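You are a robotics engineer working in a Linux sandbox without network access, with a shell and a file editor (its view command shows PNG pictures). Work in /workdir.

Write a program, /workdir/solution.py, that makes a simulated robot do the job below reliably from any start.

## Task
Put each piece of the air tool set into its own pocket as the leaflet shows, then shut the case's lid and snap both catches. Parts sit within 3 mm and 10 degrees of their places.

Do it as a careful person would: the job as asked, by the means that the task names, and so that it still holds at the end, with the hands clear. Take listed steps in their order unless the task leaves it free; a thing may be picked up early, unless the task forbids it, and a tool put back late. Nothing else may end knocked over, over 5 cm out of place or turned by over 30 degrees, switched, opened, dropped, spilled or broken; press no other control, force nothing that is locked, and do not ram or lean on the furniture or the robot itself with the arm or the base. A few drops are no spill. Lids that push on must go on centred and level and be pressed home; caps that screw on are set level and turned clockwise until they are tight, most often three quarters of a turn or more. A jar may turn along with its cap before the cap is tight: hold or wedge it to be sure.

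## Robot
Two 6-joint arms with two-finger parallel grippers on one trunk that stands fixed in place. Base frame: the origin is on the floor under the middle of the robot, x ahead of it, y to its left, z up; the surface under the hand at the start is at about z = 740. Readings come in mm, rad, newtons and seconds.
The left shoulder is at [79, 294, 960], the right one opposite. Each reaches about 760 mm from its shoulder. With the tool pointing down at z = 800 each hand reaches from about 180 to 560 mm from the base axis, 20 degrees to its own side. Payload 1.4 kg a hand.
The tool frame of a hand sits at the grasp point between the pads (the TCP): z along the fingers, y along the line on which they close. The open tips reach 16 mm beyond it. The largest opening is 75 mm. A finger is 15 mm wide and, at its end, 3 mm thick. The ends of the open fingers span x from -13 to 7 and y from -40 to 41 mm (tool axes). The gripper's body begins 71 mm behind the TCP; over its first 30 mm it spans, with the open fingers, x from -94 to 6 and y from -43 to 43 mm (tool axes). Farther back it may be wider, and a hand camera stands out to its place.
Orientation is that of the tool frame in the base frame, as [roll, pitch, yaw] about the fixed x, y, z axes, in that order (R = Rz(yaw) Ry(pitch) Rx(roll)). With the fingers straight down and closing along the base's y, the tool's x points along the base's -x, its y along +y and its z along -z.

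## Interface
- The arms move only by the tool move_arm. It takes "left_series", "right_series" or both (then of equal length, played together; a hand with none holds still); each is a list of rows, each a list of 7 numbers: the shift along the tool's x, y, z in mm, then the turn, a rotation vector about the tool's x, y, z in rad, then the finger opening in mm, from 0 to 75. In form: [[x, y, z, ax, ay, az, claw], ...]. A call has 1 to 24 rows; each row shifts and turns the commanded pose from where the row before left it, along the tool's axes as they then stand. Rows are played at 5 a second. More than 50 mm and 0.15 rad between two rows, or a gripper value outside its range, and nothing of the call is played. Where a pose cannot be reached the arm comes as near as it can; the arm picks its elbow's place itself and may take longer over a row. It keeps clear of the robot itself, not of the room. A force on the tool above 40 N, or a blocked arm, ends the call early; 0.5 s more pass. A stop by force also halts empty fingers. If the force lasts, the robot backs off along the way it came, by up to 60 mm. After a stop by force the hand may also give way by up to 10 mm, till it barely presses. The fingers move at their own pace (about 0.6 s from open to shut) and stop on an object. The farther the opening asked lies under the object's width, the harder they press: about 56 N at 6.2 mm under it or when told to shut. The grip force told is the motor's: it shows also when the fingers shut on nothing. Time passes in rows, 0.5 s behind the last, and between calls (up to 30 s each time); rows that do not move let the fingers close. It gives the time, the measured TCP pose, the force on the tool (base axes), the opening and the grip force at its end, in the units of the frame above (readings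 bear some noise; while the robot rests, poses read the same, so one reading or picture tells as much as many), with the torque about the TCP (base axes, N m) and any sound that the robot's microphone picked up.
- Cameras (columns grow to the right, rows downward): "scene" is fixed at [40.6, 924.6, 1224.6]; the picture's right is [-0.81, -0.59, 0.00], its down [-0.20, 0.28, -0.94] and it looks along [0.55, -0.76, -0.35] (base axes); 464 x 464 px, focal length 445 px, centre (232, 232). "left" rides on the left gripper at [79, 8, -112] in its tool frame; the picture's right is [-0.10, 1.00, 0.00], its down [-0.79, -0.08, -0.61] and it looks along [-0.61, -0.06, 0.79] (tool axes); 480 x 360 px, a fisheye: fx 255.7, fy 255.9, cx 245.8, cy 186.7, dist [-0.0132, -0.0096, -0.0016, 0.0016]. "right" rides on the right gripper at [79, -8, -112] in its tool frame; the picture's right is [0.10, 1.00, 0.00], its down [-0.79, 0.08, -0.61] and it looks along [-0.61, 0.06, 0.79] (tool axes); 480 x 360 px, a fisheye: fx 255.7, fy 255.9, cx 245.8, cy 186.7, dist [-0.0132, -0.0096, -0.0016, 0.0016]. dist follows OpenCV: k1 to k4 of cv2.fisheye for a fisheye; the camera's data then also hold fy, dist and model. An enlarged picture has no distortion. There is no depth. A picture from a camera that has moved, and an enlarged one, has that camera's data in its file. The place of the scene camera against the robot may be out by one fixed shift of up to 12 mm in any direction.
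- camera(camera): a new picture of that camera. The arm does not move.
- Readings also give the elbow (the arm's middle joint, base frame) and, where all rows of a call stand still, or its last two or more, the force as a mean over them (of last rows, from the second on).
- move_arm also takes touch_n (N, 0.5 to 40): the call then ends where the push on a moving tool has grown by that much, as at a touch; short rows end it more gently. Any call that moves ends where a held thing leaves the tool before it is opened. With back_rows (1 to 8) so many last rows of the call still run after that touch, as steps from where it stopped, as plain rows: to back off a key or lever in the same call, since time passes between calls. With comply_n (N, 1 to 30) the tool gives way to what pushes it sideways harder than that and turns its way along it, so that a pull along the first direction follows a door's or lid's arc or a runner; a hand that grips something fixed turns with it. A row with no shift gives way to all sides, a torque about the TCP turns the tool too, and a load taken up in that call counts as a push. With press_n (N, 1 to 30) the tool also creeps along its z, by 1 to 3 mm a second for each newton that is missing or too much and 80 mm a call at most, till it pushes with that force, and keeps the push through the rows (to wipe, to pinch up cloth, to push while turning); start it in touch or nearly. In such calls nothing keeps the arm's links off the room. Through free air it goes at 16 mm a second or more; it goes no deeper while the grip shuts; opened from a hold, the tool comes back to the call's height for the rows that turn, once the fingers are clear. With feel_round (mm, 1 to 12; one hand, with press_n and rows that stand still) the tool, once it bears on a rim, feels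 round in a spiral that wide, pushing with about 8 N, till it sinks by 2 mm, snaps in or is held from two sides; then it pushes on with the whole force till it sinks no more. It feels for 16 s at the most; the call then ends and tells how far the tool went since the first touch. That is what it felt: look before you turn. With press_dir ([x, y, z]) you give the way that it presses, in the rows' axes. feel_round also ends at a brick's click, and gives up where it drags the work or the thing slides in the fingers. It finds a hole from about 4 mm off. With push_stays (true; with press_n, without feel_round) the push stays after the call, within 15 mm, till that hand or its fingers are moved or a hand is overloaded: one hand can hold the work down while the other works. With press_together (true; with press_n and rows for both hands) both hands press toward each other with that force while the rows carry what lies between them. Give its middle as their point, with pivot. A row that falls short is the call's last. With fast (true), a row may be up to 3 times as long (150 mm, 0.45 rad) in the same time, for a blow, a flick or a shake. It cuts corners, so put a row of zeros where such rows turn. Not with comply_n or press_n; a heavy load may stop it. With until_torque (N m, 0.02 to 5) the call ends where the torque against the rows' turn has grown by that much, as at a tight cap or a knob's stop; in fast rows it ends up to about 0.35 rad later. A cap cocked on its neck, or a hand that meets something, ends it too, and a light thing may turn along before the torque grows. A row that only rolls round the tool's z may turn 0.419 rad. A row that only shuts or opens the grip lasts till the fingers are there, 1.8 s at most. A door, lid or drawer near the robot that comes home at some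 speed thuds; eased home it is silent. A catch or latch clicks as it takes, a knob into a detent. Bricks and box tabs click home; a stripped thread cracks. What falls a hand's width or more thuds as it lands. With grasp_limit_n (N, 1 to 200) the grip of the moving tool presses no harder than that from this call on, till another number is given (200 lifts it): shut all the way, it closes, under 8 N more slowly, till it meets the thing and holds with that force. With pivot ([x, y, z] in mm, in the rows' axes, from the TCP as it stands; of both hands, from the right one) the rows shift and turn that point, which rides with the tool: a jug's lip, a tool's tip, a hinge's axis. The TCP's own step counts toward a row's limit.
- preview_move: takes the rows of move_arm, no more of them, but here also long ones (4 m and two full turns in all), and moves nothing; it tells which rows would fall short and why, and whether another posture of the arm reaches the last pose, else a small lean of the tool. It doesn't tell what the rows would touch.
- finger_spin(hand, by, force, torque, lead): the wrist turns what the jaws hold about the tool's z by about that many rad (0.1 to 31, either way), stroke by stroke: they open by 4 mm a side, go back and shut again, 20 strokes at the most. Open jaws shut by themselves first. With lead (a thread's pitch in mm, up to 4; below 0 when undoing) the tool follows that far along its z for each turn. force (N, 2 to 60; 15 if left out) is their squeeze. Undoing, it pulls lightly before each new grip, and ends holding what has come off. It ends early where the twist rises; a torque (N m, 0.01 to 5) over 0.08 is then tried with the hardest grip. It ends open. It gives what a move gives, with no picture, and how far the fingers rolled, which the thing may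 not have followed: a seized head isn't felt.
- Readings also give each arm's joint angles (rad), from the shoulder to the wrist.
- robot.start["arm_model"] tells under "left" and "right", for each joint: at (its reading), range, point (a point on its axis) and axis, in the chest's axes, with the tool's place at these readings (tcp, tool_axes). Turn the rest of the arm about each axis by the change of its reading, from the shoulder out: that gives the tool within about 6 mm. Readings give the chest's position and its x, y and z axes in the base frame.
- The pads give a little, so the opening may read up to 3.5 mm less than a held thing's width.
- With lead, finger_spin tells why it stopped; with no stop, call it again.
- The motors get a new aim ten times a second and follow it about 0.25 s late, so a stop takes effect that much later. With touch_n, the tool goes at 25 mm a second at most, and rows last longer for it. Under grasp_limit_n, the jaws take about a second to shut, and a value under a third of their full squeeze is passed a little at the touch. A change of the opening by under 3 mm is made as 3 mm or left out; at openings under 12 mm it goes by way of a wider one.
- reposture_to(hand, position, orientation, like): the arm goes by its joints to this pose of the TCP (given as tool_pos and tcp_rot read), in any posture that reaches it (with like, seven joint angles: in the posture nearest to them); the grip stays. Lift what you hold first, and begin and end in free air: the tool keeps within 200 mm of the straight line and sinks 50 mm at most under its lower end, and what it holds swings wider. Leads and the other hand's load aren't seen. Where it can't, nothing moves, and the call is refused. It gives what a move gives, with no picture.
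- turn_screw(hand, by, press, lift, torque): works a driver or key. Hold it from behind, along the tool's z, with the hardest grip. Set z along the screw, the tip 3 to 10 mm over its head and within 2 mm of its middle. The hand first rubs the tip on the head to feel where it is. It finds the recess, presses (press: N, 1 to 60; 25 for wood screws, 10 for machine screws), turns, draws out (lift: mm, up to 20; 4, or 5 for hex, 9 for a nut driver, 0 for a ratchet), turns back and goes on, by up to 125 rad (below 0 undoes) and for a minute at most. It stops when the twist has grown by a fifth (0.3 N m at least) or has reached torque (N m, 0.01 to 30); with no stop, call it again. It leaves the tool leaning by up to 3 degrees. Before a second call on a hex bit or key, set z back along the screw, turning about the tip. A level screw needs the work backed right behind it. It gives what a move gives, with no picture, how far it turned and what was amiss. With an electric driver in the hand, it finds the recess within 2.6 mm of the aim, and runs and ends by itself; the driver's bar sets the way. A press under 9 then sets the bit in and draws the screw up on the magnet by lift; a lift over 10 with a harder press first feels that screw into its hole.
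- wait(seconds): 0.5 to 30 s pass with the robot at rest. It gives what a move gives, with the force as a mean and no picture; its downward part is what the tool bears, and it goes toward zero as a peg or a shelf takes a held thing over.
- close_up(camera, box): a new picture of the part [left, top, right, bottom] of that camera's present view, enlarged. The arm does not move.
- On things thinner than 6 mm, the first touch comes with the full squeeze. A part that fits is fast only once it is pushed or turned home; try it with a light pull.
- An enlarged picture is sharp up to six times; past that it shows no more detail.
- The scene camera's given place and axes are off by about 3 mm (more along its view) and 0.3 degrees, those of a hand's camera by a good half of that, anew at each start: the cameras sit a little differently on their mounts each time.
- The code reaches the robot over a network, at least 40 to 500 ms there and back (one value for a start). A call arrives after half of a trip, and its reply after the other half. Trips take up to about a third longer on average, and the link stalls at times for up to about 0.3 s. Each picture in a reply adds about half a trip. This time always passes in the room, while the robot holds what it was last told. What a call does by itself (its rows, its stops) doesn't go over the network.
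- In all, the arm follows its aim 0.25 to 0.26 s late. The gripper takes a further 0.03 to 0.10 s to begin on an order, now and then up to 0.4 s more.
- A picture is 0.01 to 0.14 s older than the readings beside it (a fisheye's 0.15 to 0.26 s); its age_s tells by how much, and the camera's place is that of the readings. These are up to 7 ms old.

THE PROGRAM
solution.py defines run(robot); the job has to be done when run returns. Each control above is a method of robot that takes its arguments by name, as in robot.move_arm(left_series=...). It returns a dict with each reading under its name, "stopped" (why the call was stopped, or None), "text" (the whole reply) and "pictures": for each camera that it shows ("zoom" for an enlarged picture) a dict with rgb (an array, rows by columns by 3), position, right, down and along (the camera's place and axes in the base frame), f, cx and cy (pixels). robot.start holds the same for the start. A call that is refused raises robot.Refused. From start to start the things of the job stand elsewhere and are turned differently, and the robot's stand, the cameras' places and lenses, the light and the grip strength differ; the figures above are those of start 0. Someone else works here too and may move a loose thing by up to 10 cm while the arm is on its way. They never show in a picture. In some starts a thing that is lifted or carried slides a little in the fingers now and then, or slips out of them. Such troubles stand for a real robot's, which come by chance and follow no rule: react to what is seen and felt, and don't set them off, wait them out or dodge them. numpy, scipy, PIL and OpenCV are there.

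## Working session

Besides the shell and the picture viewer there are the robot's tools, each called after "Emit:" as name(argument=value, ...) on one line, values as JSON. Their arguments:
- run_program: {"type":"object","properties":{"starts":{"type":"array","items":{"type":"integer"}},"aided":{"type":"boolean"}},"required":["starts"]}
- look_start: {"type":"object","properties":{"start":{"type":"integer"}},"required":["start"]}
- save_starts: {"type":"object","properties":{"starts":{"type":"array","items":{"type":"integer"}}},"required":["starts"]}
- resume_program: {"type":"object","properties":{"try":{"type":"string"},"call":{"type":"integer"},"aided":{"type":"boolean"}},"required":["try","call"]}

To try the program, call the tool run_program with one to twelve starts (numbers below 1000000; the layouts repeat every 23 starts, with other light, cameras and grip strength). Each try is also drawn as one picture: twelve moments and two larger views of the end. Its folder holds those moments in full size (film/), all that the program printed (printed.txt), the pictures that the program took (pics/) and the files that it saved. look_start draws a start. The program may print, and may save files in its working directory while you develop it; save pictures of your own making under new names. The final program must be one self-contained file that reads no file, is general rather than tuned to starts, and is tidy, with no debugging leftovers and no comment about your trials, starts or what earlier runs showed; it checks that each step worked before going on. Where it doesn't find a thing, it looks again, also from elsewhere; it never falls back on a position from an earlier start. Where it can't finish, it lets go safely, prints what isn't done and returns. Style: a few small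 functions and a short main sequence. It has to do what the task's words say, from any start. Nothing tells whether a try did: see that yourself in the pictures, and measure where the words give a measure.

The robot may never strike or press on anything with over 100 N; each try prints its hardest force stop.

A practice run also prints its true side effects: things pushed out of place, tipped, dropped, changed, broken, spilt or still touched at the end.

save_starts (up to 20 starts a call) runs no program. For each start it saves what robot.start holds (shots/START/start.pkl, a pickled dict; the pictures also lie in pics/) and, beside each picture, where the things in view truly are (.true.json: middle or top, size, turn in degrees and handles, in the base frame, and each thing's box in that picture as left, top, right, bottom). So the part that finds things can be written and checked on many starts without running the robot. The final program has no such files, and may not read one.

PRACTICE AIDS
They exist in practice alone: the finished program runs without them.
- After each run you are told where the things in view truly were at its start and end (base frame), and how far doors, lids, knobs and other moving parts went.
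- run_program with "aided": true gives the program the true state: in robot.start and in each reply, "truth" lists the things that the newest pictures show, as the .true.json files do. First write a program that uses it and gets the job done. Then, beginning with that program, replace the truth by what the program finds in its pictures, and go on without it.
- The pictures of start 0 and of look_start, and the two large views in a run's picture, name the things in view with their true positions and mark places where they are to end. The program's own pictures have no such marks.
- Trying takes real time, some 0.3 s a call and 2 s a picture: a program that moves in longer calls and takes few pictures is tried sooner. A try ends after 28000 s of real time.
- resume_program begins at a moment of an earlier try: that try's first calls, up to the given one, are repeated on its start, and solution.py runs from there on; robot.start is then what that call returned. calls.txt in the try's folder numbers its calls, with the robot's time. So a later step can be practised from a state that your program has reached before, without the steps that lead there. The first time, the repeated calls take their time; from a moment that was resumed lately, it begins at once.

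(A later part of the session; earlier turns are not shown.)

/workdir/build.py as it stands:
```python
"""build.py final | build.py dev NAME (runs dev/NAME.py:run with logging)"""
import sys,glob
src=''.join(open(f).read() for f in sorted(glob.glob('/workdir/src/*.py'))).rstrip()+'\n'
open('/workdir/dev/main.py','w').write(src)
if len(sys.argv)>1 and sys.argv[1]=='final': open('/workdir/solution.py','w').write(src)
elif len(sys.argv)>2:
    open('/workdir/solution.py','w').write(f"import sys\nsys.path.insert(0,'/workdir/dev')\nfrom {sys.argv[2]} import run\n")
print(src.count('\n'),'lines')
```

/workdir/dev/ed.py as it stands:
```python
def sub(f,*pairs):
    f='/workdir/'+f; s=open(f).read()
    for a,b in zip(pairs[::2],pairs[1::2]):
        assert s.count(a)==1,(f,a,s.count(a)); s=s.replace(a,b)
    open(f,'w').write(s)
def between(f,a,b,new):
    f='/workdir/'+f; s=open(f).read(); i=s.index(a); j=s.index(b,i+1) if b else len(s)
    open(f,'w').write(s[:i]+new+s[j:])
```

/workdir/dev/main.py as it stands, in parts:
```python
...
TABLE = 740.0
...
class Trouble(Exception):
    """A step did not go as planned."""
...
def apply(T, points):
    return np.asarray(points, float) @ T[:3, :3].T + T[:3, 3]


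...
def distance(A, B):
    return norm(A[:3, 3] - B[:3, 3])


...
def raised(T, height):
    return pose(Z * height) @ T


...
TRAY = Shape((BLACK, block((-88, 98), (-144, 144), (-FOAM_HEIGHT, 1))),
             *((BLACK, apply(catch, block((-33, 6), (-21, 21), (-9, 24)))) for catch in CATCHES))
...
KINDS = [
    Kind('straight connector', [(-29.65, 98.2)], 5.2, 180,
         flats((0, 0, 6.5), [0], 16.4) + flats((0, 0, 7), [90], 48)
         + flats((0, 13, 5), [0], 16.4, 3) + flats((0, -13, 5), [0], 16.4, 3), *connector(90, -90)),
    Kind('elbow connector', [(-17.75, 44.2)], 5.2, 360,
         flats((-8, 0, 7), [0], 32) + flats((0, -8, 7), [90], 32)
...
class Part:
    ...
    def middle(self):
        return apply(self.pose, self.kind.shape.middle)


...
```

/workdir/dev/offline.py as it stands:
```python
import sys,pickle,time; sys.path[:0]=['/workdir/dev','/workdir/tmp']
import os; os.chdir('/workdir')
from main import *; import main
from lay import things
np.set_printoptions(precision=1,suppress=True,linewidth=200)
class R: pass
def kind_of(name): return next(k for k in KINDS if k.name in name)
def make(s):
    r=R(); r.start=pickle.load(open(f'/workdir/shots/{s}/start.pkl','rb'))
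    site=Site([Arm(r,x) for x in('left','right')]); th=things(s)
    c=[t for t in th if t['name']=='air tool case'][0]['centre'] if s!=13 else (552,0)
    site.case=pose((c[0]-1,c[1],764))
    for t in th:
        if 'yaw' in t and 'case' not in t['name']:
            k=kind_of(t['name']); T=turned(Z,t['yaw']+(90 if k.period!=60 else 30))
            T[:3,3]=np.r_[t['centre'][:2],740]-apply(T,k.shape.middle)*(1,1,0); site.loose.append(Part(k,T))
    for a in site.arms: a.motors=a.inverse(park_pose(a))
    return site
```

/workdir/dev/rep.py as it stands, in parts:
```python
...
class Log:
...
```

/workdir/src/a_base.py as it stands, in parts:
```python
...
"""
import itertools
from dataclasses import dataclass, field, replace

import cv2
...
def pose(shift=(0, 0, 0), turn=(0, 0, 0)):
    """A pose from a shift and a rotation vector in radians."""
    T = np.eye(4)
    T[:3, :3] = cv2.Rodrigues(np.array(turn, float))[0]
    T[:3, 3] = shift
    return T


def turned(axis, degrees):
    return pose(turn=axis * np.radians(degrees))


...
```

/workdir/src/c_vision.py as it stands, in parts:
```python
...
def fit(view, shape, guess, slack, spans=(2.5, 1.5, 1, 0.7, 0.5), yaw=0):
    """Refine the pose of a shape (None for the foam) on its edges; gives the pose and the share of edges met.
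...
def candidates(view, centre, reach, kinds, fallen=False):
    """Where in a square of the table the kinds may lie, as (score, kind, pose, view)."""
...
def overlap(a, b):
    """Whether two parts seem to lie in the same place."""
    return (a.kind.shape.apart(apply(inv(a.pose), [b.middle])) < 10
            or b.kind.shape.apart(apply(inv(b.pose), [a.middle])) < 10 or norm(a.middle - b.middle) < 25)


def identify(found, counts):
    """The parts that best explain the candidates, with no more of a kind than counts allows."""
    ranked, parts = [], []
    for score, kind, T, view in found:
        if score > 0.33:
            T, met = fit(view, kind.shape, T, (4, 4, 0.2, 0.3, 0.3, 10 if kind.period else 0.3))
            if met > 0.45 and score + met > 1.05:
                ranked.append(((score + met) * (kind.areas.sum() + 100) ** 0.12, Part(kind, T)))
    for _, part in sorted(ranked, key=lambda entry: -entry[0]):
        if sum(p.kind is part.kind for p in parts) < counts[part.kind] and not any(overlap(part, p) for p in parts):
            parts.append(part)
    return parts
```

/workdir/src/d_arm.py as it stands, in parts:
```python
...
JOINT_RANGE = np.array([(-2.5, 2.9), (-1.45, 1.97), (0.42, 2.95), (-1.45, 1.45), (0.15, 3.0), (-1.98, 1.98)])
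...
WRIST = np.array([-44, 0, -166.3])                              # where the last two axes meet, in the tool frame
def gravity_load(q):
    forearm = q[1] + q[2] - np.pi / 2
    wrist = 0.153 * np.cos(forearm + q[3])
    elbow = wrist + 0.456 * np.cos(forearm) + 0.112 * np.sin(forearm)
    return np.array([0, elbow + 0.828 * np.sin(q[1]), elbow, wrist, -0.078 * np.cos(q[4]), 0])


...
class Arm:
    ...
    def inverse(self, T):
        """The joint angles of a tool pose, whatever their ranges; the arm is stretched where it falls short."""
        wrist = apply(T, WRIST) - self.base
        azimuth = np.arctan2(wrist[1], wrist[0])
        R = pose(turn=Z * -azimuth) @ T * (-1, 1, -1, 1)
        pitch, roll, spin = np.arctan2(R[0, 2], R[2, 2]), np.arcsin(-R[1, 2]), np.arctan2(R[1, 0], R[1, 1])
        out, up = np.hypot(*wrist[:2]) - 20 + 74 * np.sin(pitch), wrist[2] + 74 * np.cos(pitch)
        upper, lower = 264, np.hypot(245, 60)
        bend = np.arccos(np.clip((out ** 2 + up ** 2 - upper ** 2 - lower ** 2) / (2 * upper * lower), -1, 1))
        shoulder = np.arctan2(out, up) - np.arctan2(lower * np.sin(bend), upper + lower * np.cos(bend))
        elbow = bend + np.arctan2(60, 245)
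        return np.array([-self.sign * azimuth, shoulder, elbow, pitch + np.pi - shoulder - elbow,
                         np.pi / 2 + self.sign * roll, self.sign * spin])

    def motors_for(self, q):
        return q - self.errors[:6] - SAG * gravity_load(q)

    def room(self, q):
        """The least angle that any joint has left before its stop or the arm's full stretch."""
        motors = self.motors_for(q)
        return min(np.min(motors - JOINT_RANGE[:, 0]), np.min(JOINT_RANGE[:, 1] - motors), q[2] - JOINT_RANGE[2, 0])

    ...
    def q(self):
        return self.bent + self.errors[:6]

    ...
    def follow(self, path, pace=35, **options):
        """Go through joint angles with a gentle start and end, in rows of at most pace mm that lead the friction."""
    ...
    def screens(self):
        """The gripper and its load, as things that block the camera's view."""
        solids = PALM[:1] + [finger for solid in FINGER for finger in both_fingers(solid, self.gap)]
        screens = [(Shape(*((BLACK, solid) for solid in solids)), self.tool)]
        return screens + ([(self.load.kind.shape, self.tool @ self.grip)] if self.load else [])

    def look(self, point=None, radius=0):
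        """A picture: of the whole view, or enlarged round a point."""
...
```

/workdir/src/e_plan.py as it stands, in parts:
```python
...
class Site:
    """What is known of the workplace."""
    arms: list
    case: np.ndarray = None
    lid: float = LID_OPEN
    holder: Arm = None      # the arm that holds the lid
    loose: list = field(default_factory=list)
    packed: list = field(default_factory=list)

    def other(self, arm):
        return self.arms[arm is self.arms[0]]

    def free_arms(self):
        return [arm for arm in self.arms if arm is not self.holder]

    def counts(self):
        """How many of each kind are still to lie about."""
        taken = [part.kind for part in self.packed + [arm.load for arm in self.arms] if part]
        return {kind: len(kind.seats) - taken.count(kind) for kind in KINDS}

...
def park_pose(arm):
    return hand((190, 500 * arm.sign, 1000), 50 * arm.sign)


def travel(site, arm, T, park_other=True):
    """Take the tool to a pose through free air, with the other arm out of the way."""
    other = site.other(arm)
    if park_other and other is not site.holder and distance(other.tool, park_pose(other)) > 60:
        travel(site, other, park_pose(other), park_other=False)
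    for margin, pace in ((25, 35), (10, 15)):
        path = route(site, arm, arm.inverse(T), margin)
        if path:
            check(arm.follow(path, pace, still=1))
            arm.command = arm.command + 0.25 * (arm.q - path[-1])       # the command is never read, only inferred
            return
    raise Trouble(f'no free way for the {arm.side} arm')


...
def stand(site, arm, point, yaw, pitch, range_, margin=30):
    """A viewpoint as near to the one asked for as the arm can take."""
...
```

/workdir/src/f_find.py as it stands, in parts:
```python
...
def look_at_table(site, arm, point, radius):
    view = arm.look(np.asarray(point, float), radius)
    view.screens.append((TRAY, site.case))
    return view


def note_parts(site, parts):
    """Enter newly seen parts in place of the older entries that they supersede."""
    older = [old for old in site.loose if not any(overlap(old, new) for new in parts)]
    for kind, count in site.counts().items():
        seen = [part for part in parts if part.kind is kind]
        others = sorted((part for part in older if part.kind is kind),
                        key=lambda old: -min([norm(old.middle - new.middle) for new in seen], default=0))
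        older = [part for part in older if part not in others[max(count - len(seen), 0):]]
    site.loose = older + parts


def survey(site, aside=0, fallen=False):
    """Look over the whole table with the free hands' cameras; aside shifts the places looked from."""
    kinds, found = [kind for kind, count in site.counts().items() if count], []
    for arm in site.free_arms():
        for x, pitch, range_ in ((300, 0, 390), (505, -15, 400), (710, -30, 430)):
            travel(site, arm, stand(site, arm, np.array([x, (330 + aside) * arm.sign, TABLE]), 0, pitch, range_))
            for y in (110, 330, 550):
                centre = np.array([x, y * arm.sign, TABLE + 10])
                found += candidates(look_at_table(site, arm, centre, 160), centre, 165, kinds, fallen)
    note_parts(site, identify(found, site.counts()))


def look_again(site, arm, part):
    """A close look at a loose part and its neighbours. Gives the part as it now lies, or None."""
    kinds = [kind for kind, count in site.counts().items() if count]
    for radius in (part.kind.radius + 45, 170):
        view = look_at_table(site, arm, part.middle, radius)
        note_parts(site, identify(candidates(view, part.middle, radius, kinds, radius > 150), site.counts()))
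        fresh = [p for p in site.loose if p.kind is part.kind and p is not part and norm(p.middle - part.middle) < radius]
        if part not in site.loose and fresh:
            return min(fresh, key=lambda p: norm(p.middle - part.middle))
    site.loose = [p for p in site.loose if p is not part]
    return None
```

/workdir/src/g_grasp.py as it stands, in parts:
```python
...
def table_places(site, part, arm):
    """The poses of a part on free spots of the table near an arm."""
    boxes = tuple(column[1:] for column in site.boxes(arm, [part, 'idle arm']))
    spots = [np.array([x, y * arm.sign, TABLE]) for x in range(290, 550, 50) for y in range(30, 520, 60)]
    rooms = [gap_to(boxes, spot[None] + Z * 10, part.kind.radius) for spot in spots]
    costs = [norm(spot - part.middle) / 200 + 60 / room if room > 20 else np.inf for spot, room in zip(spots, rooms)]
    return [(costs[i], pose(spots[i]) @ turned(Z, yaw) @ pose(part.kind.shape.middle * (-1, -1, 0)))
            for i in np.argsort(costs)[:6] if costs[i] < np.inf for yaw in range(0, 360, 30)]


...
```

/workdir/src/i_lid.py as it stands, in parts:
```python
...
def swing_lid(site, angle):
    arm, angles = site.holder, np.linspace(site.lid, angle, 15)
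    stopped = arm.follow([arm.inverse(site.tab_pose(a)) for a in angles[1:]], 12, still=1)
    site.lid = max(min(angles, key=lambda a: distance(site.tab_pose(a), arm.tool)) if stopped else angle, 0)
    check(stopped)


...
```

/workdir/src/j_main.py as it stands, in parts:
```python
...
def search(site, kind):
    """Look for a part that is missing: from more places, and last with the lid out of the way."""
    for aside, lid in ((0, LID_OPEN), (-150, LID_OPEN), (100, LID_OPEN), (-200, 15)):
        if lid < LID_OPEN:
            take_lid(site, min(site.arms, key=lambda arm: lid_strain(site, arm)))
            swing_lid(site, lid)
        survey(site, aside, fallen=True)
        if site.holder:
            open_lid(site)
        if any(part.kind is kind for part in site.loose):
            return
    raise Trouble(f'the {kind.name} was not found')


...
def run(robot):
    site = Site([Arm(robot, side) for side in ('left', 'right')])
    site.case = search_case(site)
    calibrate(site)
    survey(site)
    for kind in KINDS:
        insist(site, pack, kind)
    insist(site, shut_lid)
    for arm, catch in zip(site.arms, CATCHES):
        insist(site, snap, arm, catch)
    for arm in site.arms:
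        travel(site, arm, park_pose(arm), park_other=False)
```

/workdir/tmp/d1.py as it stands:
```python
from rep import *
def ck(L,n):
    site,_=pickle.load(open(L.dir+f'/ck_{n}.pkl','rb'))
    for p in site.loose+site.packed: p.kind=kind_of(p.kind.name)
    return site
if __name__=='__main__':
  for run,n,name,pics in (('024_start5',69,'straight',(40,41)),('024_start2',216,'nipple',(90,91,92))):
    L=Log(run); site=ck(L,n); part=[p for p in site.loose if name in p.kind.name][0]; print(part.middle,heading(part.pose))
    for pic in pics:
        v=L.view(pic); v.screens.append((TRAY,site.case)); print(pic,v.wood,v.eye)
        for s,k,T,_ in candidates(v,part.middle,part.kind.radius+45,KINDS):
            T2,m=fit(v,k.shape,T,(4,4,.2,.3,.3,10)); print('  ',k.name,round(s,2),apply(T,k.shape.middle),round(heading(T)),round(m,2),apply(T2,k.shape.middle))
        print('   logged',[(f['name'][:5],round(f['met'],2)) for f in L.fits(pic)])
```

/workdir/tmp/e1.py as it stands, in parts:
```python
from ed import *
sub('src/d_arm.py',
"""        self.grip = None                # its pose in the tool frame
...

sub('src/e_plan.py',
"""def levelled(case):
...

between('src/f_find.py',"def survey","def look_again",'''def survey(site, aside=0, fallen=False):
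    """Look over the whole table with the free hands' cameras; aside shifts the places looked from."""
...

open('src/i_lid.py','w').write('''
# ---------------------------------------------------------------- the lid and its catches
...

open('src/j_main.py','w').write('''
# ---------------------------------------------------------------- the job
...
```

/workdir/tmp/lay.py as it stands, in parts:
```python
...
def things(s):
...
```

View /workdir/tmp/a.png

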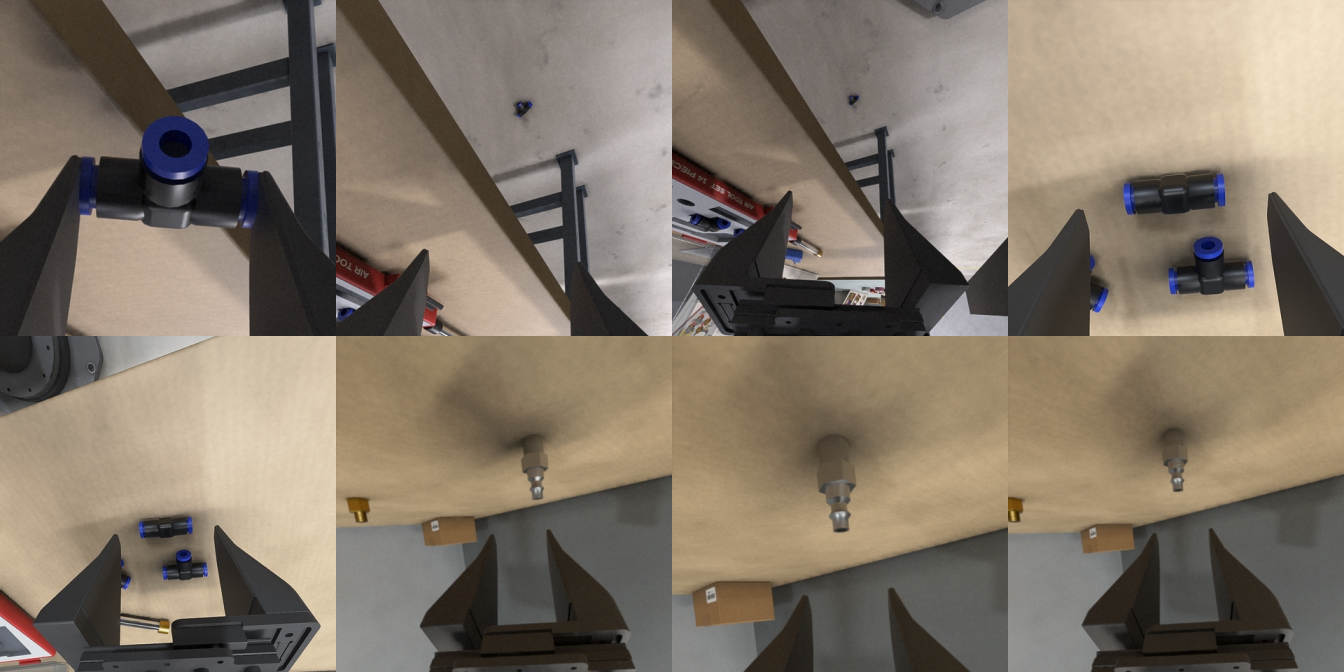

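```bash
cd /workdir && cat tmp/show.py | head -20; cat > tmp/e2.py <<'EOF'
from ed import *
between('src/c_vision.py',"def identify(",None,'''def identify(found, parts, counts):
    """The further parts that best explain the candidates, with no more of a kind in all than counts allows."""
    ranked, known = [], list(parts)
    for score, kind, T, view in found:
        if score > 0.3:
            seen, met = fit(view, kind.shape, T, (5, 5, 2, 0.3, 0.3, 10 if kind.period else 0.3))
            if met > 0.45 and score + met > 1.05:
                rank = (score + met) * (kind.areas.sum() + 100) ** 0.12
                ranked.append((rank, Part(kind, raised(seen, T[2, 3] - seen[2, 3]))))
    for _, part in sorted(ranked, key=lambda entry: -entry[0]):
        if sum(p.kind is part.kind for p in known) < counts[part.kind] and not any(overlap(part, p) for p in known):
            known.append(part)
    return known[len(parts):]


def recognise(looks, counts, fallen):
    """The parts in pictures, each given as (view, centre, reach). What is found is blanked out to show what is near it."""
    parts = []
    while looks:
        kinds = [kind for kind in KINDS if sum(part.kind is kind for part in parts) < counts[kind]]
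        new = identify([found for look in looks for found in candidates(*look, kinds, fallen)], parts, counts)
        looks = [look for look in looks if kinds and any(norm(part.middle - look[1]) < 1.4 * look[2] for part in new)]
        for view, _, _ in looks:
            view.screens += [(part.kind.shape, part.pose) for part in new]
        parts += new
    return parts
''')
between('src/f_find.py',"def survey",None,'''def survey(site, aside=0, fallen=False):
    """Look over the whole table with the free hands' cameras; aside shifts the places looked from."""
    looks = []
    for arm in site.free_arms():
        for x, pitch, range_ in ((300, 0, 390), (505, -15, 400), (710, -30, 430)):
            travel(site, arm, stand(site, arm, np.array([x, (330 + aside) * arm.sign, TABLE]), 0, pitch, range_))
            for y in (110, 330, 550):
                centre = np.array([x, y * arm.sign, TABLE + 10])
                looks.append((look_at_table(site, arm, centre, 160), centre, 165))
    note_parts(site, recognise(looks, site.counts(), fallen))


def look_again(site, arm, part):
    """A close look at a loose part and its neighbours. Gives the part as it now lies, or None."""
    for radius in (part.kind.radius + 45, 170):
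        view = look_at_table(site, arm, part.middle, radius)
        seen = recognise([(view, part.middle, radius)], site.counts(), radius > 150)
        note_parts(site, seen)
        fresh = [other for other in seen if other.kind is part.kind]
        if fresh and part not in site.loose:
            return min(fresh, key=lambda other: norm(other.middle - part.middle))
    site.loose = [other for other in site.loose if other is not part]
    return None
''')
sub('src/f_find.py',"    site.loose = older + parts\n","    site.loose = older + parts\n    site.standing += [part.middle[:2] for part in parts]\n")
sub('src/e_plan.py',"    packed: list = field(default_factory=list)\n","    packed: list = field(default_factory=list)\n    standing: list = field(default_factory=list)    # spots where the table is known to bear\n",
"""def travel(site, arm, T, park_other=True):
    \"\"\"Take the tool to a pose through free air, with the other arm out of the way.\"\"\"
    other = site.other(arm)
    if park_other and other is not site.holder and distance(other.tool, park_pose(other)) > 60:
        travel(site, other, park_pose(other), park_other=False)
""","""def park(site, arm):
    if arm is not site.holder and distance(arm.tool, park_pose(arm)) > 60:
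        travel(site, arm, park_pose(arm), park_other=False)


def travel(site, arm, T, park_other=True):
    \"\"\"Take the tool to a pose through free air, with the other arm out of the way.\"\"\"
    if park_other:
        park(site, site.other(arm))
""")
between('src/g_grasp.py',"    spots = [np.array([x, y * arm.sign","    rooms =",'''    bearing = np.vstack([apply(site.case, TRAY.points)[:, :2], *site.standing])
    low, high = bearing.min(0) + max(part.kind.radius - 35, 0), bearing.max(0)
    spots = [np.array([x, y * arm.sign, TABLE]) for x in np.arange(max(low[0], 280), 570, 45) for y in range(30, 520, 55)
             if x < high[0] and low[1] < y * arm.sign < high[1]]
''')
sub('src/i_lid.py',"    stopped = arm.follow(","    park(site, site.other(arm))\n    stopped = arm.follow(")
sub('src/j_main.py',"        travel(site, arm, park_pose(arm), park_other=False)","        park(site, arm)",
"    raise Trouble(f'the {kind.name} was not found')","    raise RuntimeError(f'the {kind.name} was not found')")
sub('dev/offline.py',"    for a in site.arms: a.motors","    site.standing=[p.middle[:2] for p in site.loose]\n    for a in site.arms: a.motors")
EOF
./py tmp/e2.py; python3 build.py dev t_full; cat > tmp/d3.py <<'EOF'
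from d1 import *
import time
from lay import things
for run in sys.argv[1:]:
    L=Log(run); s=int(run.split('start')[1]); site=ck(L,69); looks=[]
    pics=[p for p,e in L.looks.items() if e['tag']=='look_at_table'][:18]
    for pic,(sg,x,y) in zip(pics,itertools.product((1,-1),(300,505,710),(110,330,550))):
        v=L.view(pic); v.screens.append((TRAY,site.case)); looks.append((v,np.array([x,y*sg,750.]),165))
    t=time.time(); parts=recognise(looks,{k:len(k.seats) for k in KINDS},False); print(run,len(parts),round(time.time()-t),end=' ')
    for th in things(s%23):
        if 'yaw' in th and 'case' not in th['name']:
            c=[p for p in parts if p.kind.name in th['name']]; p=min(c,key=lambda p:norm(p.middle-th['centre'])) if c else None
            print(th['name'][:5],p and round(norm(p.middle-th['centre'])),end='; ')
    print()
EOF
PYTHONPATH=/workdir/tmp ./py tmp/d3.py 024_start5 024_start4 024_start2
```

```text
import sys,pickle,numpy as np,cv2
def montage(ims,n,sc=1,out='tmp/a.png',labels=None):
    H=max(i.shape[0] for i in ims); W=max(i.shape[1] for i in ims); rows=(len(ims)+n-1)//n
    M=np.zeros((rows*H,n*W,3),np.uint8)
    for k,i in enumerate(ims):
        i=np.ascontiguousarray(i[...,::-1])
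        if labels is not None: cv2.putText(i,str(labels[k]),(3,int(14/min(sc,1))),0,0.5/min(sc,1),(0,255,255),1 if sc>.7 else 2)
        M[k//n*H:k//n*H+i.shape[0],k%n*W:k%n*W+i.shape[1]]=i
    if sc!=1: M=cv2.resize(M,None,fx=sc,fy=sc,interpolation=cv2.INTER_AREA if sc<1 else cv2.INTER_CUBIC)
    cv2.imwrite(out,M); print(M.shape)
if __name__=='__main__':
    d=pickle.load(open(f'runs/{sys.argv[1]}/log.pkl','rb'))
    E=[(i,e) for i,e in enumerate(d['log']) if e['kind']=='pic' and any(t in e['tag'] for t in sys.argv[4:])]
    montage([e['p']['rgb'] for i,e in E],int(sys.argv[2]),float(sys.argv[3]),labels=[f"{i} {e['tag']}" for i,e in E])
1474 linesTraceback (most recent call last):
  File "/workdir/tmp/d3.py", line 1, in <module>
    from d1 import *
  File "/workdir/tmp/d1.py", line 1, in <module>
    from rep import *
  File "/workdir/dev/rep.py", line 3, in <module>
    from main import *; import main
    ^^^^^^^^^^^^^^^^^^
  File "/workdir/dev/main.py", line 8, in <module>
    import cv2
ModuleNotFoundError: No module named 'cv2'
```

```bash
cd /workdir && ./py -m cProfile -o tmp/prof dev/fake.py 5 && python3 -c "
import pstats; pstats.Stats('tmp/prof').sort_stats('cumtime').print_stats(28)" | cut -c1-130 | tail -32
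```

```text
5 75 route [   10. 26875. 20994.] str:l0 elb:l0>(356,242) elb:l0 tee:l-15 tir:l-15 blo:l-37>(492,279) blo:l-15 ste:r0 ste:r-15 ste:r0 tap:r-15 LIDl (15) dia:r-37>(518,-245) (108) dia:r-15 hex:r-15 hex:r0 qui:r-28 qui:r0 LIDl (-1)

   ncalls  tottime  percall  cumtime  percall filename:lineno(function)
    532/1    0.014    0.000   77.194   77.194 {built-in method builtins.exec}
        1    0.001    0.001   77.194   77.194 dev/fake.py:1(<module>)
       17    0.001    0.000   73.374    4.316 /workdir/dev/main.py:1413(advance)
   122/67    0.077    0.001   60.617    0.905 /workdir/dev/main.py:1111(best_transfer)
      126    1.903    0.015   41.323    0.328 /workdir/dev/main.py:1078(grasps)
 1349/190    0.040    0.000   36.544    0.192 /workdir/dev/main.py:1104(best_place)
 2749/431    0.005    0.000   35.273    0.082 {built-in method builtins.next}
 1413/244    0.003    0.000   35.267    0.145 /workdir/dev/main.py:1108(<genexpr>)
       44    0.000    0.000   35.110    0.798 /workdir/dev/main.py:1161(<lambda>)
       82    0.003    0.000   33.225    0.405 /workdir/dev/main.py:1154(suits)
        9    0.001    0.000   30.617    3.402 /workdir/dev/main.py:1361(<lambda>)
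       17    0.001    0.000   25.571    1.504 /workdir/dev/main.py:1212(fetch)
   507077    3.701    0.000   25.272    0.000 /workdir/dev/main.py:27(pose)
    93832    0.422    0.000   24.421    0.000 /workdir/dev/main.py:1067(strain)
     2474    0.028    0.000   23.222    0.009 {built-in method builtins.all}
     8026    0.219    0.000   21.977    0.003 /workdir/dev/main.py:826(clearance)
       31    0.000    0.000   19.928    0.643 /workdir/dev/main.py:1357(<lambda>)
   126662    8.750    0.000   19.305    0.000 /workdir/dev/main.py:648(inverse)
     2149    0.047    0.000   18.067    0.008 /workdir/dev/main.py:1099(can_take)
     1943    0.057    0.000   17.958    0.009 /workdir/dev/main.py:1092(can_lower)
   507296   17.542    0.000   17.542    0.000 {Rodrigues}
    34340    5.039    0.000   16.237    0.000 /workdir/dev/main.py:813(gap_to)
       17    0.001    0.000   15.926    0.937 /workdir/dev/main.py:1364(put_away)
     6860    0.048    0.000   13.826    0.002 /workdir/dev/main.py:1095(<genexpr>)
    44/39    0.001    0.000   10.189    0.261 /workdir/dev/main.py:888(travel)
       44    0.002    0.000   10.139    0.230 dev/fake.py:33(route)
       44    0.015    0.000   10.132    0.230 /workdir/dev/main.py:847(route)
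        1    0.000    0.000    9.624    9.624 /workdir/dev/main.py:1382(fetch_from_behind)
```

```bash
cd /workdir && sed -i 's#:/workdir/dev#:/workdir/dev:/workdir/tmp#' py && sed -i "s#out='tmp/a.png'#out='/workdir/tmp/a.png'#" tmp/show.py && cat > tmp/e3.py <<'EOF'
from ed import *
sub('src/a_base.py',"import itertools\n","import itertools\nimport math\n",
"""    T = np.eye(4)
    T[:3, :3] = cv2.Rodrigues(np.array(turn, float))[0]
    T[:3, 3] = shift
    return T
""","""    angle = math.hypot(*turn)
    x, y, z = (float(part) / (angle or 1) for part in turn)
    c, s, k = math.cos(angle), math.sin(angle), 1 - math.cos(angle)
    return np.array([(x * x * k + c, x * y * k - z * s, x * z * k + y * s, shift[0]),
                     (x * y * k + z * s, y * y * k + c, y * z * k - x * s, shift[1]),
                     (x * z * k - y * s, y * z * k + x * s, z * z * k + c, shift[2]), (0, 0, 0, 1)], float)
""","axis * np.radians(degrees)","axis * math.radians(degrees)")
between('src/d_arm.py',"        wrist = apply(T, WRIST) - self.base\n","    def motors_for",'''        x, y, z = (apply(T, WRIST) - self.base).tolist()
        azimuth = math.atan2(y, x)
        R = (pose(turn=(0, 0, -azimuth)) @ T).tolist()
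        pitch, roll, spin = math.atan2(-R[0][2], -R[2][2]), math.asin(R[1][2]), math.atan2(-R[1][0], R[1][1])
        out, up = math.hypot(x, y) - 20 + 74 * math.sin(pitch), z + 74 * math.cos(pitch)
        upper, lower = 264, math.hypot(245, 60)
        bend = math.acos(min(max((out ** 2 + up ** 2 - upper ** 2 - lower ** 2) / (2 * upper * lower), -1), 1))
        shoulder = math.atan2(out, up) - math.atan2(lower * math.sin(bend), upper + lower * math.cos(bend))
        elbow = bend + math.atan2(60, 245)
        return np.array([-self.sign * azimuth, shoulder, elbow, pitch + math.pi - shoulder - elbow,
                         math.pi / 2 + self.sign * roll, self.sign * spin])

''')
sub('src/d_arm.py',"        return min(np.min(motors - JOINT_RANGE[:, 0]), np.min(JOINT_RANGE[:, 1] - motors), q[2] - JOINT_RANGE[2, 0])",
"        return min(*(motors - JOINT_RANGE[:, 0]), *(JOINT_RANGE[:, 1] - motors), q[2] - JOINT_RANGE[2, 0])",
"""    wrist = 0.153 * np.cos(forearm + q[3])
    elbow = wrist + 0.456 * np.cos(forearm) + 0.112 * np.sin(forearm)
    return np.array([0, elbow + 0.828 * np.sin(q[1]), elbow, wrist, -0.078 * np.cos(q[4]), 0])""",
"""    wrist = 0.153 * math.cos(forearm + q[3])
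    elbow = wrist + 0.456 * math.cos(forearm) + 0.112 * math.sin(forearm)
    return np.array([0, elbow + 0.828 * math.sin(q[1]), elbow, wrist, -0.078 * math.cos(q[4]), 0])""")
EOF
./py tmp/e3.py; python3 build.py dev t_full; ./py dev/fake.py 5 & ./py tmp/d3.py 024_start5 024_start4 024_start2; wait
```

```text
1477 lines
5 42 route [    9. 26875. 20994.] str:l0 elb:l0>(356,242) elb:l0 tee:l-15 tir:l-15 blo:l-37>(492,279) blo:l-15 ste:r0 ste:r-15 ste:r0 tap:r-15 LIDl (15) dia:r-37>(518,-245) (108) dia:r-15 hex:r-15 hex:r0 qui:r-28 qui:r0 LIDl (-1)
024_start5 14 37 blow  10; dial  16; threa 10; tire  12; quick 14; hex r 11; quick 11; hex r 10; steel 11; steel 12; steel 12; tee c 19; elbow 17; strai 13; 
024_start4 14 31 blow  5; dial  5; threa 5; tire  7; quick 8; hex r 5; quick 6; hex r 9; steel 6; steel 6; steel 7; tee c 7; elbow 9; strai 10; 
024_start2 14 23 blow  9; dial  7; threa 10; tire  8; quick 9; hex r 6; quick 6; hex r 4; steel 4; steel 3; steel 4; tee c 6; elbow 6; strai 6; 
```

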